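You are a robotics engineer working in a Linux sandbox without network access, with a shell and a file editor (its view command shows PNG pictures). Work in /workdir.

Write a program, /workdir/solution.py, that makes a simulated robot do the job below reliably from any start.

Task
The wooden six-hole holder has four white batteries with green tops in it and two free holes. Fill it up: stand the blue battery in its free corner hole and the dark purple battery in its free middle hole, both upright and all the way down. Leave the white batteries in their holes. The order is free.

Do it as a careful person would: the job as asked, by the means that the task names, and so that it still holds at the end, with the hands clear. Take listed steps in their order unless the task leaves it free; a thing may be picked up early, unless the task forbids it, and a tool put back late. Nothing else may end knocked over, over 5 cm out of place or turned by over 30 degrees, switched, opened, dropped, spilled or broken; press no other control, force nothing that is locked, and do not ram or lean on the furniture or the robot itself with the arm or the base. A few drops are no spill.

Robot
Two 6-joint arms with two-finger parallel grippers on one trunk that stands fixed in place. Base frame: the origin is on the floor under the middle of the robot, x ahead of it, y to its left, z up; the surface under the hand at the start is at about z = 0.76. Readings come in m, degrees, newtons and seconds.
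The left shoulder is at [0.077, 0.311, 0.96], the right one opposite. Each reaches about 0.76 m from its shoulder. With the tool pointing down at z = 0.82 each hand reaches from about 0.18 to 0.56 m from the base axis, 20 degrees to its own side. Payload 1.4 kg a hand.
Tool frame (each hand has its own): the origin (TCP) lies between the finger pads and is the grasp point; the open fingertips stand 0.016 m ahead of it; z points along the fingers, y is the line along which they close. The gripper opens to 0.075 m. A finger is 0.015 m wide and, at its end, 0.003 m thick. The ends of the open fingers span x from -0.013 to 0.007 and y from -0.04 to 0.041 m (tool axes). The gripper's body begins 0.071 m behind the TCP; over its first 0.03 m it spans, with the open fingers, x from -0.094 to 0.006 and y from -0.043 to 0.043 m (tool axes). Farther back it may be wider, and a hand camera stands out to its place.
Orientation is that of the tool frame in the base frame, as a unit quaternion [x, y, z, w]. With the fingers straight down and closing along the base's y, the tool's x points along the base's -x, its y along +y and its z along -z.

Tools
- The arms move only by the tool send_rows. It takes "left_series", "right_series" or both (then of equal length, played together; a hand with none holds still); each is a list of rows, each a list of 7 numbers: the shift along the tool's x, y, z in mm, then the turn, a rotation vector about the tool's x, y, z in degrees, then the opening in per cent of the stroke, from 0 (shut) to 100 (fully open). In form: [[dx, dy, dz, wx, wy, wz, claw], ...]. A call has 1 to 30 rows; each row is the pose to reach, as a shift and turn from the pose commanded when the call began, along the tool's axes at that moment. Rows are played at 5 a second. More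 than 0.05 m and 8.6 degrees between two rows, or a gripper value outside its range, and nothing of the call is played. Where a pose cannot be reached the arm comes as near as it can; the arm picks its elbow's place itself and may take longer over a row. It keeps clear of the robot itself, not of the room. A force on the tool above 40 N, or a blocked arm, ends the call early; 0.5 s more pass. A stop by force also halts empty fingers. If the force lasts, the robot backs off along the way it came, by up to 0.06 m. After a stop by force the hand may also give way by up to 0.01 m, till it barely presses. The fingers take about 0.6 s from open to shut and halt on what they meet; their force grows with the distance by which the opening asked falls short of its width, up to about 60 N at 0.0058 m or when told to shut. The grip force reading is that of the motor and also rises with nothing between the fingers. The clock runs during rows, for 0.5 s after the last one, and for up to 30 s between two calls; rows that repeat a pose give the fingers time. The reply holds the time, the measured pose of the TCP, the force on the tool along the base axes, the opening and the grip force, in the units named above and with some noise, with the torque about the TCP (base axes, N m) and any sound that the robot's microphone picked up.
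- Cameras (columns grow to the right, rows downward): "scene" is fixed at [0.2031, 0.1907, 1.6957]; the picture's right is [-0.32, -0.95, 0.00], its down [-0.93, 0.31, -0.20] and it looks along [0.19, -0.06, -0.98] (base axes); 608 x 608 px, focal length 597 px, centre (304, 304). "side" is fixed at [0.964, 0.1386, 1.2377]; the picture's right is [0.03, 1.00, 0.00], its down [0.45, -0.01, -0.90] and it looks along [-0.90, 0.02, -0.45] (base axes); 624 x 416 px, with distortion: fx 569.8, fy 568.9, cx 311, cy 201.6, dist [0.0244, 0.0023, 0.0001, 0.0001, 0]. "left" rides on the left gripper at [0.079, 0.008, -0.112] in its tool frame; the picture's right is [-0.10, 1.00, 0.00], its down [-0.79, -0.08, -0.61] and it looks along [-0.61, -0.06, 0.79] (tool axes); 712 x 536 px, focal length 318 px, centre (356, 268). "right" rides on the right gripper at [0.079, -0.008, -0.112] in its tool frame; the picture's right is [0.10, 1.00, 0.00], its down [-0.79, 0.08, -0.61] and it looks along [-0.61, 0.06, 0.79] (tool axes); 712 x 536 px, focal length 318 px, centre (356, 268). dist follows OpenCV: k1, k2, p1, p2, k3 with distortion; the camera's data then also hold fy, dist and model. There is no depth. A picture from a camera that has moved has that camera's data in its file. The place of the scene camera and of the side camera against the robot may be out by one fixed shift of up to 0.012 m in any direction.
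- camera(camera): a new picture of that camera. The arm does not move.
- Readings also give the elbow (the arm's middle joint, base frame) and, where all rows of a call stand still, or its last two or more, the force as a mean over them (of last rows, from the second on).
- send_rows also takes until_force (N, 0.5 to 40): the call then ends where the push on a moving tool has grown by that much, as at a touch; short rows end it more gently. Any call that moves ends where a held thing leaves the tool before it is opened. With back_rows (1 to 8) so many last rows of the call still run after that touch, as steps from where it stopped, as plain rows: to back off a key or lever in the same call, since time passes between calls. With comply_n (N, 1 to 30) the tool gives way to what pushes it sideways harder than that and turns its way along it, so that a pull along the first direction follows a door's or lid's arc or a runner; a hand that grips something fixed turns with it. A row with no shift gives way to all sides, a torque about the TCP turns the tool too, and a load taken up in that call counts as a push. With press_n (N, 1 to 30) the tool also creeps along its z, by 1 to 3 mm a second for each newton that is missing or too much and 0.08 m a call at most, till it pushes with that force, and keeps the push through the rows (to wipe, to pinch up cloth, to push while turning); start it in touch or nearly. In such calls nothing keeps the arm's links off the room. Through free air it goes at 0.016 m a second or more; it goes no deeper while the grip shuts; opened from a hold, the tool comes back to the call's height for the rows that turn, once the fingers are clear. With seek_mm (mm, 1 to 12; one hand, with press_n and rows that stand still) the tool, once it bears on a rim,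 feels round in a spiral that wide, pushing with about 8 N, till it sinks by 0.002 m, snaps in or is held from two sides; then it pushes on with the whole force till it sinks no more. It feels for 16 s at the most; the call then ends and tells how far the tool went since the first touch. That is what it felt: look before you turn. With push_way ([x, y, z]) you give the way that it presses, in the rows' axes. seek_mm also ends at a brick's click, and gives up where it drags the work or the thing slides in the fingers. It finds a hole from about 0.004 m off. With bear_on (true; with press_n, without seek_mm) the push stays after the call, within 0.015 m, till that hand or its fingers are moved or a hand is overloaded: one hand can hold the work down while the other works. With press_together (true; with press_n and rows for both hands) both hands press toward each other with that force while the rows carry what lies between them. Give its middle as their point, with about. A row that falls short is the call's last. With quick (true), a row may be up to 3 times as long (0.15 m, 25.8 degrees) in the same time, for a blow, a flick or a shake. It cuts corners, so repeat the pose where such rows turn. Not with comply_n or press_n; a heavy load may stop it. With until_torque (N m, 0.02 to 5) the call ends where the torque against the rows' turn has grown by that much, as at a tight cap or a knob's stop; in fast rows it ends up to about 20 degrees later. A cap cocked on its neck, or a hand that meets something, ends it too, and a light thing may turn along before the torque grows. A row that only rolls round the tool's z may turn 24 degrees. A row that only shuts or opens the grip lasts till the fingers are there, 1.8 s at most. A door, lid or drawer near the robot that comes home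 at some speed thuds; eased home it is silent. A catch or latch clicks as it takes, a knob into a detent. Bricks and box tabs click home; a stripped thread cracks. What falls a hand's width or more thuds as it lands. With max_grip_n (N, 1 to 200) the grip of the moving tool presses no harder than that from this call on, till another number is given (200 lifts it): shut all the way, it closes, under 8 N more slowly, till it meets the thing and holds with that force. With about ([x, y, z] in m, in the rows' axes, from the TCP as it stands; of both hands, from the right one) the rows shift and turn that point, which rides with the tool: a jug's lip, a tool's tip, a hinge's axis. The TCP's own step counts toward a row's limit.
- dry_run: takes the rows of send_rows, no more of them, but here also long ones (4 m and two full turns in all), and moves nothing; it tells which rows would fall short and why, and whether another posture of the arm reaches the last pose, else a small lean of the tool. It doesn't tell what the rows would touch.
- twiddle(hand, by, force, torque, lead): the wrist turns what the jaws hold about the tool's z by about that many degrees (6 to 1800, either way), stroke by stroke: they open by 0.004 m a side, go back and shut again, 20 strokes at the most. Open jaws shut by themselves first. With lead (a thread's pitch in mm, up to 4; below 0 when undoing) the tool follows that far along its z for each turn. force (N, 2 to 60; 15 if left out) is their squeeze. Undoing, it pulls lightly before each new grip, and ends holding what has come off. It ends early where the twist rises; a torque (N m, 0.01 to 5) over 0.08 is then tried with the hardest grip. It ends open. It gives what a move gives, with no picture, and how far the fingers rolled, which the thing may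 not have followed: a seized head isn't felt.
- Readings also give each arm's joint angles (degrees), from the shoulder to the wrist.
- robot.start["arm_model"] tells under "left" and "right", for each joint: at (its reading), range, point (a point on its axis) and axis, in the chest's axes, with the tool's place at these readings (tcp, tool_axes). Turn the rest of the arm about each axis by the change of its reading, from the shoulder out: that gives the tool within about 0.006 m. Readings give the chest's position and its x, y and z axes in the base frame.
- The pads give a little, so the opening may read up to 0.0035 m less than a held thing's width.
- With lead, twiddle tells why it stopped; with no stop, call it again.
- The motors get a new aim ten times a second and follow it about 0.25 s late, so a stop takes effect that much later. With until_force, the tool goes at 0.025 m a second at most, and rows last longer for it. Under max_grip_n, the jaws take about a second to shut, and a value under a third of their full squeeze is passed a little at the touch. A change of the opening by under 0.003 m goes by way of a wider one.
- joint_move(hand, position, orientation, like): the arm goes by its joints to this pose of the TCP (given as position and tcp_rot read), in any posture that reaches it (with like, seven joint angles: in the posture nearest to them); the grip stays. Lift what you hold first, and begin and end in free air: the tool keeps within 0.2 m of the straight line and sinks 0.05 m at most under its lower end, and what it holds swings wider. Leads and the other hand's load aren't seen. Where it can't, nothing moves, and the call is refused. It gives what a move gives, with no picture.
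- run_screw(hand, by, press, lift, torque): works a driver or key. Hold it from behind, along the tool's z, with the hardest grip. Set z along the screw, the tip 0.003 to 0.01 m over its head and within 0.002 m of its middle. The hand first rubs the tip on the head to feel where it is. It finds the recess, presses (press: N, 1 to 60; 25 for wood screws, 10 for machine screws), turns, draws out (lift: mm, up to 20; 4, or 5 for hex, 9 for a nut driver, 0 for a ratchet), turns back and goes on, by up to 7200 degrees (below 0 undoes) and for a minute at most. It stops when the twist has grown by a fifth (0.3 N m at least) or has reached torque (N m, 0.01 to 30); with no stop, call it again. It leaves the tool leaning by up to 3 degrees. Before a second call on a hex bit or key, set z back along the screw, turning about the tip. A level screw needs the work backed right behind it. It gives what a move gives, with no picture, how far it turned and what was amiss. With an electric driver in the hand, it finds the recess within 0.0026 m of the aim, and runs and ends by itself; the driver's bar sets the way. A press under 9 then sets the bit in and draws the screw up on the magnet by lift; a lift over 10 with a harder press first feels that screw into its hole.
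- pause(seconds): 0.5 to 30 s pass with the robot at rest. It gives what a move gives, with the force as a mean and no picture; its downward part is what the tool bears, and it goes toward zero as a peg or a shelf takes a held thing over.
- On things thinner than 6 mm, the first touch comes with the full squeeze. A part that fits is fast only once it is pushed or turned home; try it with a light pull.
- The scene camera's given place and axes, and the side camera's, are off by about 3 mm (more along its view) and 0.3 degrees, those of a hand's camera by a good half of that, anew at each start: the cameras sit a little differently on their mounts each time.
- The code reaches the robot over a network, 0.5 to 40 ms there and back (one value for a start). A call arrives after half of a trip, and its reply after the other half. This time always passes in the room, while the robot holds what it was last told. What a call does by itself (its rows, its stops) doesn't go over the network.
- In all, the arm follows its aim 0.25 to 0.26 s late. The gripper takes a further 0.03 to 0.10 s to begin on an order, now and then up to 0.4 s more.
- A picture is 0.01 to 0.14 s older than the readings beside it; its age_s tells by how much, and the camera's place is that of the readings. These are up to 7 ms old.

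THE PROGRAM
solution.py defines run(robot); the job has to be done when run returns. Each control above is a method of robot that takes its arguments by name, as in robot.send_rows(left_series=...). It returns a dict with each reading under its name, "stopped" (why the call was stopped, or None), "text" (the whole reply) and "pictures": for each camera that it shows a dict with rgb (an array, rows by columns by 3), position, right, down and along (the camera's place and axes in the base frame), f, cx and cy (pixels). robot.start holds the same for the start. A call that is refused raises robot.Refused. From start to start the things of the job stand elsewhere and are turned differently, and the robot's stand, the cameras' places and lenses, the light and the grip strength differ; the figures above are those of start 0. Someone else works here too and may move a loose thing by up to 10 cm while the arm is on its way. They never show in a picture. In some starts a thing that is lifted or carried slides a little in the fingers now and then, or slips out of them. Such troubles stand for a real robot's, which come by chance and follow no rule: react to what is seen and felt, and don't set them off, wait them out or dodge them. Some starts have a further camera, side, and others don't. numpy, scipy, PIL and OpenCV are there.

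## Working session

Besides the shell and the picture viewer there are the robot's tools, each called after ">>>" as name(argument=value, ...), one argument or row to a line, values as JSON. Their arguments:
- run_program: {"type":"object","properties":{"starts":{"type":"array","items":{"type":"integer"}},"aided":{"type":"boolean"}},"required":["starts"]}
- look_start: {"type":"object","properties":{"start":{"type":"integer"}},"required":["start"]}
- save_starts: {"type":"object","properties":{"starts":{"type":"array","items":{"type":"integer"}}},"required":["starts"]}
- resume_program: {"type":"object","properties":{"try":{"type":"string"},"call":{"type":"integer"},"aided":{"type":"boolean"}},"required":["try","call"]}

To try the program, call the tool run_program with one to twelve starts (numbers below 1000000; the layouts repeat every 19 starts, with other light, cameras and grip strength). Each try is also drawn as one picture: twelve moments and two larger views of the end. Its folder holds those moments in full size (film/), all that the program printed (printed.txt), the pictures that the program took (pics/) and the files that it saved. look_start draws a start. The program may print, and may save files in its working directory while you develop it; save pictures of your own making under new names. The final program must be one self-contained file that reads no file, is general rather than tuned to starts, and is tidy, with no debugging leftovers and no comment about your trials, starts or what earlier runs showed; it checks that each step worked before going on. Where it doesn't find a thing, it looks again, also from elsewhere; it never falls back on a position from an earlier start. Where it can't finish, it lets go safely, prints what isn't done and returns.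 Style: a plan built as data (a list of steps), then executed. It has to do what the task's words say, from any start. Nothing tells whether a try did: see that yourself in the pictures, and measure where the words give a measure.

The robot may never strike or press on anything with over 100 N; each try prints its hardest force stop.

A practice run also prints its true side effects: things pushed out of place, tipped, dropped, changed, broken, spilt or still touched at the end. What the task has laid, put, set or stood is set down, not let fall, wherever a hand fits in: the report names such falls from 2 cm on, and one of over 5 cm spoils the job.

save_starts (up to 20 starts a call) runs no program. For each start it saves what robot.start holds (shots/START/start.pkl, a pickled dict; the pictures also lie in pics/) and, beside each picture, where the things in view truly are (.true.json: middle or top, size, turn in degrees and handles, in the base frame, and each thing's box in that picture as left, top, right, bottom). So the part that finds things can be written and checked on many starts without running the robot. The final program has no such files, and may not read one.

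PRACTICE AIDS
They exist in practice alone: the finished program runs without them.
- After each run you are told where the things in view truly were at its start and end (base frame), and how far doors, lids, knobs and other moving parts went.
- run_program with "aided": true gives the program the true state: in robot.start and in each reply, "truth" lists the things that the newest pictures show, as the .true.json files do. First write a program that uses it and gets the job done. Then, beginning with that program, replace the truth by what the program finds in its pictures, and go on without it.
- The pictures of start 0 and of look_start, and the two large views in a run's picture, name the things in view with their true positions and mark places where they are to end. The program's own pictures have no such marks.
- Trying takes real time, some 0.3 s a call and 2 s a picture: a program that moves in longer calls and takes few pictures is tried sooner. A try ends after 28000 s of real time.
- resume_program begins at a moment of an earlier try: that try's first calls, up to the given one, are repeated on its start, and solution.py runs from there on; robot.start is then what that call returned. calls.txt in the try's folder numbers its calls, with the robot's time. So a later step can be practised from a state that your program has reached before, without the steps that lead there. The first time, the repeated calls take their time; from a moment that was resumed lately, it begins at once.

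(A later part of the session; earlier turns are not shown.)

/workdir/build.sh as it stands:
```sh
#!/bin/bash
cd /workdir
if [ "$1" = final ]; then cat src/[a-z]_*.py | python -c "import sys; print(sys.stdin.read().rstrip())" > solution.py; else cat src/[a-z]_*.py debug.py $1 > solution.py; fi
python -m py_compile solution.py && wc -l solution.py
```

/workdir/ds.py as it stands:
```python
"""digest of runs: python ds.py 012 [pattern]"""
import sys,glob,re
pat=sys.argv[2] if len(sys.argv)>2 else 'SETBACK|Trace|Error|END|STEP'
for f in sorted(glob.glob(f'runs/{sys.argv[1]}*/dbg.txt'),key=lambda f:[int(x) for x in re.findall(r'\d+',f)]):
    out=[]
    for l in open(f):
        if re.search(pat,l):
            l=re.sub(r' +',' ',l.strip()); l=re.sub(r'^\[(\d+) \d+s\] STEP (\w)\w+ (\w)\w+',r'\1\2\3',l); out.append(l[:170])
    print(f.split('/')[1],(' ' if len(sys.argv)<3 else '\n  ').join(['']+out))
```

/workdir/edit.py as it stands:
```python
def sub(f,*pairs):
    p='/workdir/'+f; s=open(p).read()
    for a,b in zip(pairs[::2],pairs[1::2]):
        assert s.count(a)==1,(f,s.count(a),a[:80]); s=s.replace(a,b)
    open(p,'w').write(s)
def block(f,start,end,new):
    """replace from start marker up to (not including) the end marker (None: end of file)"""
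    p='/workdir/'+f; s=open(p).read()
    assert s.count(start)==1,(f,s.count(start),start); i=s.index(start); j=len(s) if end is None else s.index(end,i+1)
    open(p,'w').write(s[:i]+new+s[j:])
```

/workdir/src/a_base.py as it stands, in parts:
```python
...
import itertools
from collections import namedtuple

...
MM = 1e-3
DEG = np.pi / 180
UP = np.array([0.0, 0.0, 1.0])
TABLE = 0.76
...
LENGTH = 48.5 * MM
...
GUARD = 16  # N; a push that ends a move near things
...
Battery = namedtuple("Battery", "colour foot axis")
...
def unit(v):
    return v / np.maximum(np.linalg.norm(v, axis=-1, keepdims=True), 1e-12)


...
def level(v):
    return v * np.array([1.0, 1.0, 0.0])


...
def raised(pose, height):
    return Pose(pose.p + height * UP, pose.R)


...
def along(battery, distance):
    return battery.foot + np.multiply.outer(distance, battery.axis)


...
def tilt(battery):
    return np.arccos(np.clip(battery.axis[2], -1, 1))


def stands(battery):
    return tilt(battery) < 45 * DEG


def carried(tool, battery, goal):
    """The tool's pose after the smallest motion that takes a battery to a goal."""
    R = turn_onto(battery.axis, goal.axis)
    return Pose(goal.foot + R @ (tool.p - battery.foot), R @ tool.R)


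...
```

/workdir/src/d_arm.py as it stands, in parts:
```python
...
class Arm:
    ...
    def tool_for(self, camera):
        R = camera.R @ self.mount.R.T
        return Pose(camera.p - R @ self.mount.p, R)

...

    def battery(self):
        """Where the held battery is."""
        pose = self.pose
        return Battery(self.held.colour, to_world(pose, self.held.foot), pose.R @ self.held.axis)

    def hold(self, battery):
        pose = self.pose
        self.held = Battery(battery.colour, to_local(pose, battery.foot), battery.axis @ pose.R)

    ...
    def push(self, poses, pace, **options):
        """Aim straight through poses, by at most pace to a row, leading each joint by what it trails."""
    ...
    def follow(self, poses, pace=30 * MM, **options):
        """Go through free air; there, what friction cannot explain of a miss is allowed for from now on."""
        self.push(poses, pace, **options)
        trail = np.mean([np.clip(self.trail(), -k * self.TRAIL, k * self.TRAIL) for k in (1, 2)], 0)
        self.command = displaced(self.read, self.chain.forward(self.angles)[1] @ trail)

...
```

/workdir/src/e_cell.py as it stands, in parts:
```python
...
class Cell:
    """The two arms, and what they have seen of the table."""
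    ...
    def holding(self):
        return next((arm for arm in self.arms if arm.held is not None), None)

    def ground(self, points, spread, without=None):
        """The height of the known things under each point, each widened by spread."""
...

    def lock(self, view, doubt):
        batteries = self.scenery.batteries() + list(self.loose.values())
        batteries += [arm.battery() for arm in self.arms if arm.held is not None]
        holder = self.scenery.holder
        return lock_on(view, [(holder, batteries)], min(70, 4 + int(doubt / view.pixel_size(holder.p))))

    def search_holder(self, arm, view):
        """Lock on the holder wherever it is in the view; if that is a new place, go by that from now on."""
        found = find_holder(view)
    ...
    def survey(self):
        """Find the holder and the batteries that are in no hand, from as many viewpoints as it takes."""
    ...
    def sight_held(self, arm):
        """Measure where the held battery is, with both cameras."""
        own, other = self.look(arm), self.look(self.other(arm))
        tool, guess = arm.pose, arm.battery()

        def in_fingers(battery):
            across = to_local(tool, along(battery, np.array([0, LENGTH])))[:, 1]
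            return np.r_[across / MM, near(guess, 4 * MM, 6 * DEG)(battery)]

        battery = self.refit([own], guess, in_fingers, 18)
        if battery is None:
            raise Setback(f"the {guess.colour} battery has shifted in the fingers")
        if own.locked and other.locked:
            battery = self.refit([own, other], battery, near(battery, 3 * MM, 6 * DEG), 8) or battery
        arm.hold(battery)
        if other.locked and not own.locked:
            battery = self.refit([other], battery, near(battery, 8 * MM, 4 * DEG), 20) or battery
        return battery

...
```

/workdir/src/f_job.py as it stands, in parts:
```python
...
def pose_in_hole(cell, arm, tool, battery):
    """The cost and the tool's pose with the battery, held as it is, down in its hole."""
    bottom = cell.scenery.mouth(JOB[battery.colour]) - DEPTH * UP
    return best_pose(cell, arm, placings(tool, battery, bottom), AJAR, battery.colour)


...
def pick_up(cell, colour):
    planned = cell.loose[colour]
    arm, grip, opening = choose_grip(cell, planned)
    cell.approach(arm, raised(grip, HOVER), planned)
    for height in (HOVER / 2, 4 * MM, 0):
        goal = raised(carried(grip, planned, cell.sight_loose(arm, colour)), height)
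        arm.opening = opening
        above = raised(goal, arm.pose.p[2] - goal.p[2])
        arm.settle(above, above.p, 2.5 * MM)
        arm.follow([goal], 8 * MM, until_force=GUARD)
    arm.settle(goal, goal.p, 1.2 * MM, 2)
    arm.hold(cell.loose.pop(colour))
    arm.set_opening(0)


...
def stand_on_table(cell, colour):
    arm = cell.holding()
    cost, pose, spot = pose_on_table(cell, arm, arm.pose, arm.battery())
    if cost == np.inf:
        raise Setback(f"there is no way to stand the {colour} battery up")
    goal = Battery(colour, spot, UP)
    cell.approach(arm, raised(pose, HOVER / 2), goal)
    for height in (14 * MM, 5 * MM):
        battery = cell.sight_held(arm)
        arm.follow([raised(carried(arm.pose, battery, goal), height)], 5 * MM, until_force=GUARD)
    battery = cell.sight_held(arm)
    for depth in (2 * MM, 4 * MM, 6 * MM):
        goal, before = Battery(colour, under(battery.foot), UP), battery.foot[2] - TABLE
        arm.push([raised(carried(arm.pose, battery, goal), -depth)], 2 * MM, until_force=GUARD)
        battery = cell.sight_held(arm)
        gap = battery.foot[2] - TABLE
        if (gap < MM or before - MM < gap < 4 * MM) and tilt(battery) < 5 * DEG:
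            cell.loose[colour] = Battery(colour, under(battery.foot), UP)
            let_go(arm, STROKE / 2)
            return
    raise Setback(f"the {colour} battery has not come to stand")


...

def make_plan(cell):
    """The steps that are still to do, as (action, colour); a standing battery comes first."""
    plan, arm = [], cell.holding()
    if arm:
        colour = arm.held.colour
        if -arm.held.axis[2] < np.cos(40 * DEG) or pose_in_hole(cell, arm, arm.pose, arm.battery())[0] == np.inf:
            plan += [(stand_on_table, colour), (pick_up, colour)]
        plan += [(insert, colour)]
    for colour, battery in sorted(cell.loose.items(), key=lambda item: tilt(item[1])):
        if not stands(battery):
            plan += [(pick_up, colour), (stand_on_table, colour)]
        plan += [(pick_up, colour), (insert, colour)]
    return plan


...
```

View /workdir/v/m.png

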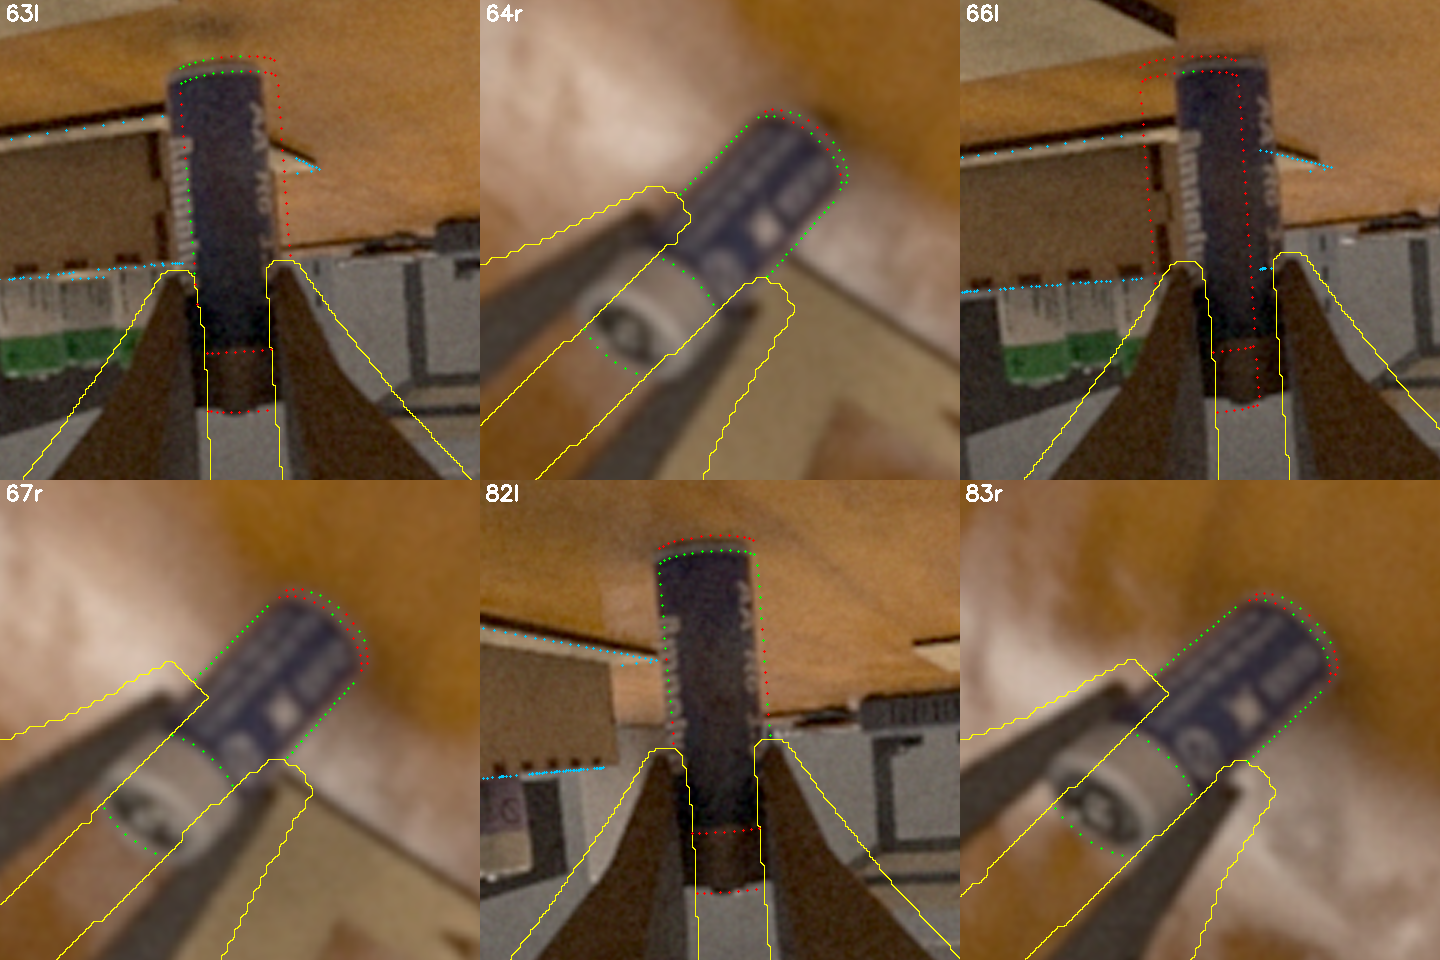

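```bash
cd /workdir && python - <<'EOF'
from edit import *
sub('src/e_cell.py','''    def lock(self, view, doubt):
        batteries = self.scenery.batteries() + list(self.loose.values())
        batteries += [arm.battery() for arm in self.arms if arm.held is not None]
        holder = self.scenery.holder
''','''    def lock(self, view, doubt):
        """Lock on the holder near its known place; a view that grazes its top will not do."""
        holder = self.scenery.holder
        if unit(view.pose.p - holder.p)[2] < np.sin(14 * DEG):
            return None
        batteries = self.scenery.batteries() + list(self.loose.values())
        batteries += [arm.battery() for arm in self.arms if arm.held is not None]
''','''        tool, guess = arm.pose, arm.battery()
''','''        tool = arm.tool_for(own.pose)
        guess = arm.battery(tool)
''','        arm.hold(battery)\n','        arm.hold(battery, tool)\n')
sub('src/d_arm.py','''    def battery(self):
        """Where the held battery is."""
        pose = self.pose
''','''    def battery(self, pose=None):
        """Where the held battery is."""
        pose = pose or self.pose
''','''    def hold(self, battery):
        pose = self.pose
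''','''    def hold(self, battery, pose):
''')
sub('src/f_job.py','arm.hold(cell.loose.pop(colour))','arm.hold(cell.loose.pop(colour), arm.pose)')
block('src/f_job.py','    for depth in (2 * MM','            cell.loose[colour] = Battery','''    for _ in range(3):
        aim = level(battery.foot) + (min(battery.foot[2], TABLE) - 4 * MM) * UP
        arm.push([carried(arm.pose, battery, Battery(colour, aim, UP))], 2 * MM, until_force=GUARD)
        battery = cell.sight_held(arm)
        if aim[2] + 2.5 * MM < battery.foot[2] < TABLE + 4 * MM and tilt(battery) < 5 * DEG:
''')
block('src/f_job.py','def make_plan',None,'''def lift_clear(cell):
    """Take a held battery slowly up from whatever it may touch."""
    arm = cell.holding()
    if arm:
        ends = along(arm.battery(), np.array([0, LENGTH]))
        arm.follow([raised(arm.pose, max(0, *(cell.ground(ends, 5 * MM) + 20 * MM - ends[:, 2])))], 5 * MM)


# ---------------------------------------------------------------- the plan

def make_plan(cell, setbacks):
    """The steps that are still to do, as (action, colour)."""
    plan, arm = [], cell.holding()
    if arm:
        colour = arm.held.colour
        if -arm.held.axis[2] < np.cos(40 * DEG) or pose_in_hole(cell, arm, arm.pose, arm.battery())[0] == np.inf:
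            plan += [(stand_on_table, colour), (pick_up, colour)]
        plan += [(insert, colour)]
    # A standing battery comes first, unless it has given much trouble.
    for battery in sorted(cell.loose.values(), key=lambda b: (setbacks[b.colour] // 4, tilt(b))):
        if not stands(battery):
            plan += [(pick_up, battery.colour), (stand_on_table, battery.colour)]
        plan += [(pick_up, battery.colour), (insert, battery.colour)]
    return plan


def run(robot):
    cell, setbacks = Cell(robot), Counter()
    for _ in range(8):
        colour = None
        try:
            lift_clear(cell)
            cell.survey()
            plan = make_plan(cell, setbacks)
            if not plan:
                break
            for action, colour in plan:
                action(cell, colour)
        except (Setback, robot.Refused) as setback:
            print(f"Setback: {setback}.")
            setbacks[colour] += 1
''')
sub('src/a_base.py','import namedtuple','import Counter, namedtuple')
EOF
./build.sh
```

```text
1504 solution.py
```

>>> run_program(
  starts=[0,5,7,8,9,10,11,12],
  aided=true,
)

```text
start 0: the program ran to its end; ended at 160 s after 106 calls; force stops 0; side effects: none; picture: runs/013_start0/film.png
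truly, at the start (base frame, m): zinc carbon battery middle [0.41, 0.125, 0.767], turned -180.0 degrees; wooden battery holder front left hole top [0.338, -0.035, 0.763], turned 90.0 degrees; alkaline battery middle [0.429, -0.056, 0.785], turned -150.0 degrees; wooden battery holder front middle hole top [0.338, -0.005, 0.763], turned 90.0 degrees; propeller middle [0.342, 0.49, 0.826], turned to -0.0 degrees (shut 0.0, open 360.0); rechargeable battery middle [0.308, -0.035, 0.788], turned 90.0 degrees; rechargeable battery middle [0.308, -0.005, 0.788], turned 90.0 degrees; wooden battery holder middle [0.323, -0.005, 0.775], turned 90.0 degrees; rechargeable battery middle [0.308, 0.025, 0.788], turned 90.0 degrees; rechargeable battery middle [0.338, 0.025, 0.788], turned 90.0 degrees; motor rig second spring contact middle [0.344, 0.422, 0.775], slid to -0.0 (shut 0.0, open 0.004); motor switch middle [0.395, 0.483, 0.795], turned to -0.0 degrees (shut 0.0, open 34.0); motor test rig middle [0.36, 0.45, 0.801], turned 90.0 degrees; motor rig first spring contact middle [0.396, 0.392, 0.775], slid to -0.0 (shut 0.0, open 0.004); first label right end middle [0.483, -0.154, 0.76], turned to -0.0 degrees (shut -150.0, open 150.0); paper label middle [0.483, -0.176, 0.76], turned 90.0 degrees
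truly, at the end (base frame, m): zinc carbon battery middle [0.338, -0.034, 0.788], turned -16.0 degrees; wooden battery holder front left hole top [0.338, -0.035, 0.763], turned 90.0 degrees; alkaline battery middle [0.337, -0.004, 0.788], turned -90.0 degrees; wooden battery holder front middle hole top [0.338, -0.005, 0.763], turned 90.0 degrees; square wooden frame middle [0.326, 0.173, 0.761], turned 90.0 degrees; rechargeable battery middle [0.308, 0.026, 0.788], turned 90.0 degrees; rechargeable battery middle [0.308, -0.035, 0.788], turned 90.0 degrees; rechargeable battery middle [0.338, 0.026, 0.788], turned 90.0 degrees; rechargeable battery middle [0.308, -0.005, 0.788], turned 90.0 degrees; wooden battery holder middle [0.323, -0.005, 0.775], turned 90.0 degrees; first label right end middle [0.483, -0.154, 0.76], turned to -0.0 degrees (shut -150.0, open 150.0); paper label middle [0.483, -0.176, 0.76], turned 90.0 degrees; first label left end middle [0.483, -0.198, 0.76], turned to -0.0 degrees (shut -150.0, open 150.0); fourth label left end middle [0.523, 0.156, 0.76], turned to -0.0 degrees (shut -150.0, open 150.0); paper label middle [0.523, 0.178, 0.76], turned 90.0 degrees; fourth label right end middle [0.523, 0.201, 0.76], turned to -0.0 degrees (shut -150.0, open 150.0)
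truly, parts that move: propeller turns from 0 (shut) to 360 (open) degrees: -0 at the start, -0 to -0 on the way, -0 at the end; motor rig second spring contact slides from 0 (shut) to 4 (open) mm: -0 at the start, -0 to -0 on the way, -0 at the end; motor switch turns from 0 (shut) to 34 (open) degrees: -0 at the start, -0 to -0 on the way, -0 at the end; motor rig first spring contact slides from 0 (shut) to 4 (open) mm: -0 at the start, -0 to -0 on the way, -0 at the end; first label right end turns from -150 (shut) to 150 (open) degrees: -0 at the start, -0 to -0 on the way, -0 at the end; first label left end turns from -150 (shut) to 150 (open) degrees: -0 at the start, -0 to -0 on the way, -0 at the end; fourth label left end turns from -150 (shut) to 150 (open) degrees: -0 at the start, -0 to -0 on the way, -0 at the end; fourth label right end turns from -150 (shut) to 150 (open) degrees: -0 at the start, -0 to -0 on the way, -0 at the end

start 5: the program ran to its end; ended at 175 s after 110 calls; force stops 0; side effects: none; picture: runs/013_start5/film.png
truly, at the start (base frame, m): zinc carbon battery middle [0.41, 0.125, 0.767], turned -180.0 degrees; wooden battery holder front left hole top [0.338, -0.035, 0.763], turned 90.0 degrees; alkaline battery middle [0.403, -0.076, 0.785], turned -16.0 degrees; wooden battery holder front middle hole top [0.338, -0.005, 0.763], turned 90.0 degrees; rechargeable battery middle [0.308, -0.035, 0.788], turned 90.0 degrees; rechargeable battery middle [0.308, -0.005, 0.788], turned 90.0 degrees; square wooden frame middle [0.326, 0.173, 0.761], turned 90.0 degrees; wooden battery holder middle [0.323, -0.005, 0.775], turned 90.0 degrees; rechargeable battery middle [0.308, 0.025, 0.788], turned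 90.0 degrees; rechargeable battery middle [0.338, 0.025, 0.788], turned 90.0 degrees; first label right end middle [0.483, -0.154, 0.76], turned to -0.0 degrees (shut -150.0, open 150.0); fourth label right end middle [0.523, 0.201, 0.76], turned to -0.0 degrees (shut -150.0, open 150.0); paper label middle [0.523, 0.178, 0.76], turned 90.0 degrees; fourth label left end middle [0.523, 0.156, 0.76], turned to -0.0 degrees (shut -150.0, open 150.0); paper label middle [0.483, -0.176, 0.76], turned 90.0 degrees; torch head middle [0.56, 0.3, 0.821], turned 90.0 degrees
truly, at the end (base frame, m): zinc carbon battery middle [0.337, -0.035, 0.788], turned -28.0 degrees; wooden battery holder front left hole top [0.338, -0.035, 0.763], turned 90.0 degrees; alkaline battery middle [0.338, -0.004, 0.788], turned -136.0 degrees; wooden battery holder front middle hole top [0.338, -0.005, 0.763], turned 90.0 degrees; square wooden frame middle [0.326, 0.173, 0.761], turned 90.0 degrees; rechargeable battery middle [0.308, -0.035, 0.788], turned 90.0 degrees; rechargeable battery middle [0.308, 0.025, 0.788], turned 90.0 degrees; rechargeable battery middle [0.308, -0.005, 0.788], turned 90.0 degrees; rechargeable battery middle [0.338, 0.025, 0.788], turned 90.0 degrees; wooden battery holder middle [0.323, -0.005, 0.775], turned 90.0 degrees; first label right end middle [0.483, -0.154, 0.76], turned to -0.0 degrees (shut -150.0, open 150.0); paper label middle [0.483, -0.176, 0.76], turned 90.0 degrees; first label left end middle [0.483, -0.198, 0.76], turned to -0.0 degrees (shut -150.0, open 150.0); fourth label left end middle [0.523, 0.156, 0.76], turned to -0.0 degrees (shut -150.0, open 150.0); paper label middle [0.523, 0.178, 0.76], turned 90.0 degrees; motor rig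 second spring contact middle [0.344, 0.422, 0.775], slid to -0.0 (shut 0.0, open 0.004)
truly, parts that move: first label right end turns from -150 (shut) to 150 (open) degrees: -0 at the start, -0 to -0 on the way, -0 at the end; fourth label right end turns from -150 (shut) to 150 (open) degrees: -0 at the start, -0 to -0 on the way, -0 at the end; fourth label left end turns from -150 (shut) to 150 (open) degrees: -0 at the start, -0 to -0 on the way, -0 at the end; motor rig first spring contact slides from 0 (shut) to 4 (open) mm: -0 at the start, -0 to -0 on the way, -0 at the end; third label right end turns from -150 (shut) to 150 (open) degrees: -0 at the start, -0 to -0 on the way, -0 at the end; first label left end turns from -150 (shut) to 150 (open) degrees: -0 at the start, -0 to -0 on the way, -0 at the end; motor rig second spring contact slides from 0 (shut) to 4 (open) mm: -0 at the start, -0 to -0 on the way, -0 at the end; second label left end turns from -150 (shut) to 150 (open) degrees: -0 at the start, -0 to -0 on the way, -0 at the end

start 7: the program ran to its end; ended at 175 s after 121 calls; force stops 0; side effects: used is still touched; picture: runs/013_start7/film.png
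truly, at the start (base frame, m): zinc carbon battery middle [0.46, 0.075, 0.767], turned -180.0 degrees; wooden battery holder front left hole top [0.388, -0.085, 0.763], turned 90.0 degrees; alkaline battery middle [0.47, -0.118, 0.785], turned 10.0 degrees; wooden battery holder front middle hole top [0.388, -0.055, 0.763], turned 90.0 degrees; propeller middle [0.392, 0.44, 0.826], turned to -0.0 degrees (shut 0.0, open 360.0); rechargeable battery middle [0.358, -0.085, 0.788], turned 90.0 degrees; rechargeable battery middle [0.358, -0.055, 0.788], turned 90.0 degrees; rechargeable battery middle [0.358, -0.025, 0.788], turned 90.0 degrees; wooden battery holder middle [0.373, -0.055, 0.775], turned 90.0 degrees; rechargeable battery middle [0.388, -0.025, 0.788], turned 90.0 degrees; motor rig second spring contact middle [0.394, 0.372, 0.775], slid to -0.0 (shut 0.0, open 0.004); motor switch middle [0.445, 0.434, 0.795], turned to -0.0 degrees (shut 0.0, open 34.0); motor test rig middle [0.41, 0.4, 0.801], turned 90.0 degrees; wooden panel middle [0.28, 0.59, 0.763], turned 93.0 degrees; motor rig first spring contact middle [0.446, 0.342, 0.775], slid to -0.0 (shut 0.0, open 0.004); first label right end middle [0.533, -0.203, 0.76], turned to -0.0 degrees (shut -150.0, open 150.0)
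truly, at the end (base frame, m): zinc carbon battery middle [0.423, -0.048, 0.818], turned -43.0 degrees; wooden battery holder front left hole top [0.388, -0.085, 0.763], turned 90.0 degrees; alkaline battery middle [0.389, -0.055, 0.788], turned -4.0 degrees; wooden battery holder front middle hole top [0.388, -0.055, 0.763], turned 90.0 degrees; rechargeable battery middle [0.388, -0.025, 0.788], turned 90.0 degrees; rechargeable battery middle [0.358, -0.055, 0.788], turned 90.0 degrees; wooden battery holder middle [0.373, -0.055, 0.775], turned 90.0 degrees; rechargeable battery middle [0.358, -0.025, 0.788], turned 90.0 degrees; rechargeable battery middle [0.358, -0.085, 0.788], turned 90.0 degrees; long wooden template middle [0.554, -0.05, 0.761], turned 90.0 degrees; third label left end middle [0.576, -0.012, 0.76], turned to -0.0 degrees (shut -150.0, open 150.0); second label right end middle [0.576, -0.087, 0.76], turned to -0.0 degrees (shut -150.0, open 150.0); paper label middle [0.576, 0.011, 0.76], turned 90.0 degrees; paper label middle [0.576, -0.11, 0.76], turned 90.0 degrees; third label right end middle [0.576, 0.033, 0.76], turned to -0.0 degrees (shut -150.0, open 150.0); second label left end middle [0.576, -0.132, 0.76], turned to -0.0 degrees (shut -150.0, open 150.0)
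truly, parts that move: propeller turns from 0 (shut) to 360 (open) degrees: -0 at the start, -0 to -0 on the way, -0 at the end; motor rig second spring contact slides from 0 (shut) to 4 (open) mm: -0 at the start, -0 to -0 on the way, -0 at the end; motor switch turns from 0 (shut) to 34 (open) degrees: -0 at the start, -0 to -0 on the way, -0 at the end; motor rig first spring contact slides from 0 (shut) to 4 (open) mm: -0 at the start, -0 to -0 on the way, -0 at the end; first label right end turns from -150 (shut) to 150 (open) degrees: -0 at the start, -0 to -0 on the way, -0 at the end; first label left end turns from -150 (shut) to 150 (open) degrees: -0 at the start, -0 to -0 on the way, -0 at the end; fourth label left end turns from -150 (shut) to 150 (open) degrees: -0 at the start, -0 to -0 on the way, -0 at the end; third label right end turns from -150 (shut) to 150 (open) degrees: -0 at the start, -0 to -0 on the way, -0 at the end
Setback: the blue battery is not where it was.
Setback: row 1 steps farther than a row can; nothing moved.
Setback: row 1 steps farther than a row can; nothing moved.
Setback: row 1 steps farther than a row can; nothing moved.
Setback: row 1 steps farther than a row can; nothing moved.
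Setback: row 1 steps farther than a row can; nothing moved.
Setback: row 1 steps farther than a row can; nothing moved.
Setback: row 1 steps farther than a row can; nothing moved.

start 8: the program ran to its end; ended at 182 s after 115 calls; force stops 0; side effects: none; picture: runs/013_start8/film.png
truly, at the start (base frame, m): zinc carbon battery middle [0.41, 0.125, 0.767], turned -180.0 degrees; wooden battery holder front left hole top [0.338, -0.035, 0.763], turned 90.0 degrees; alkaline battery middle [0.378, 0.082, 0.785], turned -163.0 degrees; wooden battery holder front middle hole top [0.338, -0.005, 0.763], turned 90.0 degrees; rechargeable battery middle [0.308, -0.035, 0.788], turned 90.0 degrees; rechargeable battery middle [0.308, -0.005, 0.788], turned 90.0 degrees; square wooden frame middle [0.326, 0.173, 0.761], turned 90.0 degrees; wooden battery holder middle [0.323, -0.005, 0.775], turned 90.0 degrees; rechargeable battery middle [0.308, 0.025, 0.788], turned 90.0 degrees; rechargeable battery middle [0.338, 0.025, 0.788], turned 90.0 degrees; first label right end middle [0.483, -0.154, 0.76], turned to -0.0 degrees (shut -150.0, open 150.0); motor rig first spring contact middle [0.396, 0.392, 0.775], slid to -0.0 (shut 0.0, open 0.004); paper label middle [0.483, -0.176, 0.76], turned 90.0 degrees; torch head middle [0.56, 0.3, 0.821], turned 90.0 degrees; fourth label right end middle [0.523, 0.201, 0.76], turned to -0.0 degrees (shut -150.0, open 150.0); paper label middle [0.523, 0.178, 0.76], turned 90.0 degrees
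truly, at the end (base frame, m): zinc carbon battery middle [0.336, -0.033, 0.788], turned -3.0 degrees; wooden battery holder front left hole top [0.336, -0.033, 0.763], turned 89.0 degrees; alkaline battery middle [0.337, -0.004, 0.788], turned -180.0 degrees; wooden battery holder front middle hole top [0.337, -0.003, 0.763], turned 89.0 degrees; rechargeable battery middle [0.306, -0.033, 0.788], turned 90.0 degrees; square wooden frame middle [0.326, 0.173, 0.761], turned 90.0 degrees; rechargeable battery middle [0.307, -0.003, 0.788], turned 90.0 degrees; rechargeable battery middle [0.307, 0.027, 0.788], turned 89.0 degrees; wooden battery holder middle [0.322, -0.003, 0.775], turned 89.0 degrees; rechargeable battery middle [0.337, 0.027, 0.788], turned 89.0 degrees; first label right end middle [0.483, -0.154, 0.76], turned to -0.0 degrees (shut -150.0, open 150.0); paper label middle [0.483, -0.176, 0.76], turned 90.0 degrees; first label left end middle [0.483, -0.198, 0.76], turned to -0.0 degrees (shut -150.0, open 150.0); motor rig second spring contact middle [0.344, 0.422, 0.775], slid to -0.0 (shut 0.0, open 0.004); second label left end middle [0.526, -0.082, 0.76], turned to -0.0 degrees (shut -150.0, open 150.0); paper label middle [0.523, 0.178, 0.76], turned 90.0 degrees
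truly, parts that move: first label right end turns from -150 (shut) to 150 (open) degrees: -0 at the start, -0 to -0 on the way, -0 at the end; motor rig first spring contact slides from 0 (shut) to 4 (open) mm: -0 at the start, -0 to -0 on the way, -0 at the end; fourth label right end turns from -150 (shut) to 150 (open) degrees: -0 at the start, -0 to -0 on the way, -0 at the end; motor rig second spring contact slides from 0 (shut) to 4 (open) mm: -0 at the start, -0 to -0 on the way, -0 at the end; fourth label left end turns from -150 (shut) to 150 (open) degrees: -0 at the start, -0 to -0 on the way, -0 at the end; first label left end turns from -150 (shut) to 150 (open) degrees: -0 at the start, -0 to -0 on the way, -0 at the end; second label left end turns from -150 (shut) to 150 (open) degrees: -0 at the start, -0 to -0 on the way, -0 at the end; third label right end turns from -150 (shut) to 150 (open) degrees: -0 at the start, -0 to -0 on the way, -0 at the end
Setback: the blue battery is not where it was.

start 9: the program ran to its end; ended at 157 s after 103 calls; force stops 0; side effects: none; picture: runs/013_start9/film.png
truly, at the start (base frame, m): zinc carbon battery middle [0.46, 0.075, 0.767], turned -180.0 degrees; wooden battery holder front left hole top [0.388, -0.085, 0.763], turned 90.0 degrees; alkaline battery middle [0.473, -0.107, 0.785], turned -44.0 degrees; wooden battery holder front middle hole top [0.388, -0.055, 0.763], turned 90.0 degrees; propeller middle [0.392, 0.44, 0.826], turned to -0.0 degrees (shut 0.0, open 360.0); rechargeable battery middle [0.358, -0.085, 0.788], turned 90.0 degrees; motor rig second spring contact middle [0.394, 0.372, 0.775], slid to -0.0 (shut 0.0, open 0.004); motor switch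 middle [0.445, 0.434, 0.795], turned to -0.0 degrees (shut 0.0, open 34.0); motor test rig middle [0.41, 0.4, 0.801], turned 90.0 degrees; rechargeable battery middle [0.358, -0.055, 0.788], turned 90.0 degrees; rechargeable battery middle [0.358, -0.025, 0.788], turned 90.0 degrees; wooden panel middle [0.28, 0.59, 0.763], turned 93.0 degrees; wooden battery holder middle [0.373, -0.055, 0.775], turned 90.0 degrees; rechargeable battery middle [0.388, -0.025, 0.788], turned 90.0 degrees; motor rig first spring contact middle [0.446, 0.342, 0.775], slid to -0.0 (shut 0.0, open 0.004); first label right end middle [0.533, -0.203, 0.76], turned to -0.0 degrees (shut -150.0, open 150.0)
truly, at the end (base frame, m): zinc carbon battery middle [0.388, -0.084, 0.788], turned 103.0 degrees; wooden battery holder front left hole top [0.387, -0.084, 0.763], turned 90.0 degrees; alkaline battery middle [0.387, -0.054, 0.788], turned -59.0 degrees; wooden battery holder front middle hole top [0.387, -0.054, 0.763], turned 90.0 degrees; rechargeable battery middle [0.357, -0.084, 0.788], turned 90.0 degrees; rechargeable battery middle [0.357, -0.054, 0.788], turned 90.0 degrees; square wooden frame middle [0.376, 0.123, 0.761], turned 90.0 degrees; rechargeable battery middle [0.357, -0.024, 0.788], turned 90.0 degrees; wooden battery holder middle [0.372, -0.054, 0.775], turned 90.0 degrees; rechargeable battery middle [0.387, -0.024, 0.788], turned 90.0 degrees; motor rig second spring contact middle [0.394, 0.372, 0.775], slid to -0.0 (shut 0.0, open 0.004); propeller middle [0.392, 0.44, 0.826], turned to -0.0 degrees (shut 0.0, open 360.0); motor test rig middle [0.41, 0.4, 0.801], turned 90.0 degrees; first label right end middle [0.533, -0.203, 0.76], turned to -0.0 degrees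 (shut -150.0, open 150.0); paper label middle [0.533, -0.226, 0.76], turned 90.0 degrees; first label left end middle [0.533, -0.248, 0.76], turned to -0.0 degrees (shut -150.0, open 150.0)
truly, parts that move: propeller turns from 0 (shut) to 360 (open) degrees: -0 at the start, -0 to -0 on the way, -0 at the end; motor rig second spring contact slides from 0 (shut) to 4 (open) mm: -0 at the start, -0 to -0 on the way, -0 at the end; motor switch turns from 0 (shut) to 34 (open) degrees: -0 at the start, -0 to -0 on the way, -0 at the end; motor rig first spring contact slides from 0 (shut) to 4 (open) mm: -0 at the start, -0 to -0 on the way, -0 at the end; first label right end turns from -150 (shut) to 150 (open) degrees: -0 at the start, -0 to -0 on the way, -0 at the end; first label left end turns from -150 (shut) to 150 (open) degrees: -0 at the start, -0 to -0 on the way, -0 at the end; fourth label left end turns from -150 (shut) to 150 (open) degrees: -0 at the start, -0 to -0 on the way, -0 at the end; third label right end turns from -150 (shut) to 150 (open) degrees: -0 at the start, -0 to -0 on the way, -0 at the end

start 10: the program ran to its end; ended at 163 s after 108 calls; force stops 0; side effects: none; picture: runs/013_start10/film.png
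truly, at the start (base frame, m): zinc carbon battery middle [0.41, 0.125, 0.767], turned -180.0 degrees; wooden battery holder front left hole top [0.338, -0.035, 0.763], turned 90.0 degrees; alkaline battery middle [0.389, -0.036, 0.785], turned -136.0 degrees; wooden battery holder front middle hole top [0.338, -0.005, 0.763], turned 90.0 degrees; rechargeable battery middle [0.308, -0.035, 0.788], turned 90.0 degrees; square wooden frame middle [0.326, 0.173, 0.761], turned 90.0 degrees; rechargeable battery middle [0.308, 0.025, 0.788], turned 90.0 degrees; rechargeable battery middle [0.308, -0.005, 0.788], turned 90.0 degrees; rechargeable battery middle [0.338, 0.025, 0.788], turned 90.0 degrees; wooden battery holder middle [0.323, -0.005, 0.775], turned 90.0 degrees; first label right end middle [0.483, -0.154, 0.76], turned to -0.0 degrees (shut -150.0, open 150.0); paper label middle [0.483, -0.176, 0.76], turned 90.0 degrees; first label left end middle [0.483, -0.198, 0.76], turned to -0.0 degrees (shut -150.0, open 150.0); fourth label left end middle [0.523, 0.156, 0.76], turned to -0.0 degrees (shut -150.0, open 150.0); paper label middle [0.523, 0.178, 0.76], turned 90.0 degrees; second label left end middle [0.526, -0.082, 0.76], turned to -0.0 degrees (shut -150.0, open 150.0)
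truly, at the end (base frame, m): zinc carbon battery middle [0.339, -0.036, 0.788], turned -22.0 degrees; wooden battery holder front left hole top [0.338, -0.036, 0.763], turned 90.0 degrees; alkaline battery middle [0.338, -0.006, 0.788], turned -120.0 degrees; wooden battery holder front middle hole top [0.338, -0.006, 0.763], turned 90.0 degrees; square wooden frame middle [0.326, 0.173, 0.761], turned 90.0 degrees; rechargeable battery middle [0.308, -0.036, 0.788], turned 90.0 degrees; rechargeable battery middle [0.308, 0.025, 0.788], turned 90.0 degrees; rechargeable battery middle [0.308, -0.005, 0.788], turned 90.0 degrees; rechargeable battery middle [0.338, 0.024, 0.788], turned 90.0 degrees; wooden battery holder middle [0.323, -0.006, 0.775], turned 90.0 degrees; first label right end middle [0.483, -0.154, 0.76], turned to -0.0 degrees (shut -150.0, open 150.0); paper label middle [0.483, -0.176, 0.76], turned 90.0 degrees; first label left end middle [0.483, -0.198, 0.76], turned to -0.0 degrees (shut -150.0, open 150.0); fourth label left end middle [0.523, 0.156, 0.76], turned to -0.0 degrees (shut -150.0, open 150.0); paper label middle [0.523, 0.178, 0.76], turned 90.0 degrees; fourth label right end middle [0.523, 0.201, 0.76], turned to -0.0 degrees (shut -150.0, open 150.0)
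truly, parts that move: first label right end turns from -150 (shut) to 150 (open) degrees: -0 at the start, -0 to -0 on the way, -0 at the end; first label left end turns from -150 (shut) to 150 (open) degrees: -0 at the start, -0 to -0 on the way, -0 at the end; fourth label left end turns from -150 (shut) to 150 (open) degrees: -0 at the start, -0 to -0 on the way, -0 at the end; second label left end turns from -150 (shut) to 150 (open) degrees: -0 at the start, -0 to -0 on the way, -0 at the end; fourth label right end turns from -150 (shut) to 150 (open) degrees: -0 at the start, -0 to -0 on the way, -0 at the end; motor rig first spring contact slides from 0 (shut) to 4 (open) mm: -0 at the start, -0 to -0 on the way, -0 at the end; second label right end turns from -150 (shut) to 150 (open) degrees: -0 at the start, -0 to -0 on the way, -0 at the end; third label left end turns from -150 (shut) to 150 (open) degrees: -0 at the start, -0 to -0 on the way, -0 at the end

start 11: the program ran to its end; ended at 198 s after 138 calls; force stops 0; side effects: none; picture: runs/013_start11/film.png
truly, at the start (base frame, m): zinc carbon battery middle [0.41, 0.075, 0.767], turned -180.0 degrees; wooden battery holder front left hole top [0.338, -0.085, 0.763], turned 90.0 degrees; alkaline battery middle [0.452, 0.044, 0.785], turned -179.0 degrees; wooden battery holder front middle hole top [0.338, -0.055, 0.763], turned 90.0 degrees; rechargeable battery middle [0.308, -0.085, 0.788], turned 90.0 degrees; rechargeable battery middle [0.308, -0.055, 0.788], turned 90.0 degrees; rechargeable battery middle [0.308, -0.025, 0.788], turned 90.0 degrees; rechargeable battery middle [0.338, -0.025, 0.788], turned 90.0 degrees; wooden battery holder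 middle [0.323, -0.055, 0.775], turned 90.0 degrees; square wooden frame middle [0.326, 0.123, 0.761], turned 90.0 degrees; first label right end middle [0.483, -0.204, 0.76], turned to -0.0 degrees (shut -150.0, open 150.0); paper label middle [0.483, -0.226, 0.76], turned 90.0 degrees; motor rig first spring contact middle [0.396, 0.342, 0.775], slid to -0.0 (shut 0.0, open 0.004); long wooden template middle [0.504, -0.05, 0.761], turned 90.0 degrees; first label left end middle [0.483, -0.248, 0.76], turned to -0.0 degrees (shut -150.0, open 150.0); paper label middle [0.526, -0.11, 0.76], turned 90.0 degrees
truly, at the end (base frame, m): zinc carbon battery middle [0.337, -0.084, 0.788], turned -88.0 degrees; wooden battery holder front left hole top [0.337, -0.085, 0.763], turned 90.0 degrees; alkaline battery middle [0.337, -0.055, 0.788], turned 164.0 degrees; wooden battery holder front middle hole top [0.337, -0.055, 0.763], turned 90.0 degrees; rechargeable battery middle [0.307, -0.084, 0.788], turned 90.0 degrees; rechargeable battery middle [0.307, -0.054, 0.788], turned 90.0 degrees; square wooden frame middle [0.326, 0.123, 0.761], turned 90.0 degrees; rechargeable battery middle [0.307, -0.024, 0.788], turned 90.0 degrees; wooden battery holder middle [0.322, -0.055, 0.775], turned 90.0 degrees; rechargeable battery middle [0.337, -0.025, 0.788], turned 90.0 degrees; motor rig first spring contact middle [0.396, 0.342, 0.775], slid to -0.0 (shut 0.0, open 0.004); motor rig second spring contact middle [0.344, 0.372, 0.775], slid to -0.0 (shut 0.0, open 0.004); first label right end middle [0.483, -0.204, 0.76], turned to -0.0 degrees (shut -150.0, open 150.0); paper label middle [0.483, -0.226, 0.76], turned 90.0 degrees; first label left end middle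 [0.483, -0.248, 0.76], turned to -0.0 degrees (shut -150.0, open 150.0); propeller middle [0.342, 0.44, 0.826], turned to -0.0 degrees (shut 0.0, open 360.0)
truly, parts that move: first label right end turns from -150 (shut) to 150 (open) degrees: -0 at the start, -0 to -0 on the way, -0 at the end; motor rig first spring contact slides from 0 (shut) to 4 (open) mm: -0 at the start, -0 to -0 on the way, -0 at the end; first label left end turns from -150 (shut) to 150 (open) degrees: -0 at the start, -0 to -0 on the way, -0 at the end; second label left end turns from -150 (shut) to 150 (open) degrees: -0 at the start, -0 to -0 on the way, -0 at the end; motor rig second spring contact slides from 0 (shut) to 4 (open) mm: -0 at the start, -0 to -0 on the way, -0 at the end; propeller turns from 0 (shut) to 360 (open) degrees: -0 at the start, -0 to -0 on the way, -0 at the end; second label right end turns from -150 (shut) to 150 (open) degrees: -0 at the start, -0 to -0 on the way, -0 at the end; third label left end turns from -150 (shut) to 150 (open) degrees: -0 at the start, -0 to -0 on the way, -0 at the end
Setback: the blue battery has shifted in the fingers.
Setback: the blue battery has shifted in the fingers.

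start 12: the program ran to its end; ended at 215 s after 98 calls; force stops 0; side effects: none; picture: runs/013_start12/film.png
truly, at the start (base frame, m): zinc carbon battery middle [0.41, 0.075, 0.767], turned -180.0 degrees; wooden battery holder front left hole top [0.338, -0.085, 0.763], turned 90.0 degrees; alkaline battery middle [0.335, -0.137, 0.785], turned -11.0 degrees; wooden battery holder front middle hole top [0.338, -0.055, 0.763], turned 90.0 degrees; propeller middle [0.342, 0.44, 0.826], turned to -0.0 degrees (shut 0.0, open 360.0); rechargeable battery middle [0.308, -0.085, 0.788], turned 90.0 degrees; rechargeable battery middle [0.308, -0.055, 0.788], turned 90.0 degrees; wooden battery holder middle [0.323, -0.055, 0.775], turned 90.0 degrees; rechargeable battery middle [0.338, -0.025, 0.788], turned 90.0 degrees; motor switch middle [0.395, 0.433, 0.795], turned to -0.0 degrees (shut 0.0, open 34.0); first label right end middle [0.483, -0.204, 0.76], turned to -0.0 degrees (shut -150.0, open 150.0); rechargeable battery middle [0.308, -0.025, 0.788], turned 90.0 degrees; paper label middle [0.483, -0.226, 0.76], turned 90.0 degrees; first label left end middle [0.483, -0.248, 0.76], turned to -0.0 degrees (shut -150.0, open 150.0); motor rig second spring contact middle [0.344, 0.372, 0.775], slid to -0.0 (shut 0.0, open 0.004); motor test rig middle [0.36, 0.4, 0.801], turned 90.0 degrees
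truly, at the end (base frame, m): zinc carbon battery middle [0.449, -0.007, 0.767], turned -179.0 degrees; wooden battery holder front left hole top [0.338, -0.085, 0.763], turned 90.0 degrees; alkaline battery middle [0.338, -0.054, 0.788], turned -26.0 degrees; wooden battery holder front middle hole top [0.338, -0.055, 0.763], turned 90.0 degrees; paper label middle [0.526, 0.01, 0.76], turned 90.0 degrees; third label right end middle [0.526, 0.033, 0.76], turned to -0.0 degrees (shut -150.0, open 150.0); third label left end middle [0.526, -0.012, 0.76], turned to -0.0 degrees (shut -150.0, open 150.0); long wooden template middle [0.504, -0.05, 0.761], turned 90.0 degrees; rechargeable battery middle [0.308, -0.085, 0.788], turned 90.0 degrees; rechargeable battery middle [0.338, -0.025, 0.788], turned 90.0 degrees; rechargeable battery middle [0.308, -0.055, 0.788], turned 90.0 degrees; fourth label left end middle [0.523, 0.106, 0.76], turned to -0.0 degrees (shut -150.0, open 150.0); second label right end middle [0.526, -0.088, 0.76], turned to -0.0 degrees (shut -150.0, open 150.0); wooden battery holder middle [0.323, -0.055, 0.775], turned 90.0 degrees; rechargeable battery middle [0.308, -0.025, 0.788], turned 90.0 degrees; paper label middle [0.523, 0.128, 0.76], turned 90.0 degrees
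truly, parts that move: propeller turns from 0 (shut) to 360 (open) degrees: -0 at the start, -0 to -0 on the way, -0 at the end; motor switch turns from 0 (shut) to 34 (open) degrees: -0 at the start, -0 to -0 on the way, -0 at the end; first label right end turns from -150 (shut) to 150 (open) degrees: -0 at the start, -0 to -0 on the way, -0 at the end; first label left end turns from -150 (shut) to 150 (open) degrees: -0 at the start, -0 to -0 on the way, -0 at the end; motor rig second spring contact slides from 0 (shut) to 4 (open) mm: -0 at the start, -0 to -0 on the way, -0 at the end; motor rig first spring contact slides from 0 (shut) to 4 (open) mm: -0 at the start, -0 to -0 on the way, -0 at the end; third label right end turns from -150 (shut) to 150 (open) degrees: -0 at the start, -0 to -0 on the way, -0 at the end; third label left end turns from -150 (shut) to 150 (open) degrees: -0 at the start, -0 to -0 on the way, -0 at the end
Setback: the blue battery is not where it was.
Setback: the blue battery is not where it was.
Setback: the blue battery is not where it was.
Setback: the blue battery is not where it was.
Setback: the blue battery is not where it was.
Setback: the blue battery is not where it was.
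Setback: the blue battery is not where it was.
Setback: the blue battery is not where it was.
```

```bash
cd /workdir && python ds.py 013 | cut -c1-200; grep -v "look" runs/013_start7/dbg.txt | grep -B14 -m2 "SURVEY.*\[\]" | cut -c1-170 | head -18; sed -n '/STEP pick_up blue/,$p' runs/013_start12/dbg.txt | grep -v mv | head -24 | cut -c1-190
```

```text
013_start0  4pp 20ip 38pb 54sb 71pb 83ib [106 160s] END cpu 20.737370308
013_start5  4pp 18ip 38pb 56sb 73pb 86ib [110 175s] END cpu 18.123335976
013_start7  4pp 16ip 33pb [42 71s] SETBACK the blue battery is not where it was 48pb 65sb 85pb 101ib [114 174s] END cpu 21.145001429
013_start8  4pp 18ip 35pb [40 66s] SETBACK the blue battery is not where it was 46pb 60sb 80pb 92ib [115 181s] END cpu 22.340956249
013_start9  4pp 18ip 36pb 50sb 67pb 80ib [103 157s] END cpu 18.133713206
013_start10  4pp 20ip 38pb 53sb 70pb 85ib [108 163s] END cpu 19.74881794
013_start11  4pp 19ip 37pb 52sb [66 98s] SETBACK the blue battery has shifted in the fingers 70sb [80 116s] SETBACK the blue battery has shifted in the fingers 84sb 100pb 115ib [138 198s] END cpu 22.8
013_start12  4pp 18ip 36pb [41 70s] SETBACK the blue battery is not where it was 46pb [50 94s] SETBACK the blue battery is not where it was 54pb [58 114s] SETBACK the blue battery is not where it was 
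[36 54s] STEP pick_up blue
[36 54s]  grip left [408.3  94.8 777.2] yaw 272 lean 31 0.0375 cpu 0.4
[37 58s]  watcher [ 400.5 -153.6  923.3] yaw 187 lean 4 cam-spot [ -76.2 -282.6  271.8] goal [408.3  94.8 827.2] yaw 272 lean 31 cpu 0.6
[40 70s]   look l LOCK jump [-1.5  3.9  0.4] [-0.3 -0.7  0.3] err [-4.4  2.9 -0.2] [ 0.1 -2.   0.2] 
[41 70s]   look r LOCK jump [2.2 0.5 0.6] [ 0.1 -0.2 -0. ] err [ 9.7  0.5 -1. ] [-2.2  0.4  3.5] 
[41 70s] SETBACK the blue battery is not where it was
[45 83s]   look l LOCK jump [ 0.  -0.6 -0.6] [-0.   0.   0.1] err [-4.5 -2.2  0.6] [ 0.6 -1.5  0.1] 
[46 83s]   look r LOCK jump [ 0.   0.1 -0.8] [ 0.  -0.1  0.2] err [ 9.5 -9.2 -3.9] [-2.5 -0.3  2.7] 
[46 83s] SURVEY (array([327.3, -55.1, 790. ]), np.float64(2.4), {1: 'purple'}) ['blue foot [453.6 -27.1 767.4] axis [-3.4 57.2 -0.1] ERR [ 0.9 -0.3  0.3] truetilt 90']
[46 83s] STEP pick_up blue
[46 83s]  grip left [451.   15.8 776.6] yaw 93 lean -47 0.0375 cpu 0.2
[47 90s]  watcher [ 298.7 -120.2  904.6] yaw 305 lean -14 cam-spot [ -95.1 -208.9  231.3] goal [451.   15.8 826.6] yaw 93 lean -47 cpu 0.7
[49 94s]   look l free jump [0. 0. 0.] [0. 0. 0.] err [ 0.3  1.  -0.3] [ 0.  -1.9  0.4] 
[50 94s]   look r LOCK jump [-0.1 -0.1 -0.1] [-0.2  0.2  0.2] err [ 9.6 -6.3 -1.3] [-2.4 -0.1  3.5] 
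[50 94s] SETBACK the blue battery is not where it was
[53 103s]   look l LOCK jump [-0.4 -0.1  0.4] [ 0. -0. -0.] err [-4.9 -2.4  1. ] [ 0.7 -1.5  0.1] 
[54 103s]   look r LOCK jump [-0.3  0.7 -0. ] [ 0.1 -0.   0.2] err [ 9.3 -8.6 -3.8] [-2.4 -0.3  2.9] 
[54 103s] SURVEY (array([327.3, -55.1, 790. ]), np.float64(2.4), {1: 'purple'}) ['blue foot [453.7 -26.5 767.1] axis [-2.3 57.2 -0.5] ERR [ 1.5  0.4 -0.1] truetilt 90']
[54 103s] STEP pick_up blue
[54 103s]  grip left [451.9  16.4 776.1] yaw 92 lean -47 0.0375 cpu 0.2
[55 110s]  watcher [ 299.1 -121.2  905.5] yaw 305 lean -15 cam-spot [ -95.7 -211.5  232.1] goal [451.9  16.4 826.1] yaw 92 lean -47 cpu 0.7
[57 114s]   look l free jump [0. 0. 0.] [0. 0. 0.] err [0.3 1.1 0.1] [ 0.  -1.9  0.4] 
[58 114s]   look r LOCK jump [ 0.5 -0.3 -0.2] [-0. -0. -0.] err [ 9.9 -6.2 -1.6] [-2.4 -0.1  3.5] 
[58 114s] SETBACK the blue battery is not where it was
```

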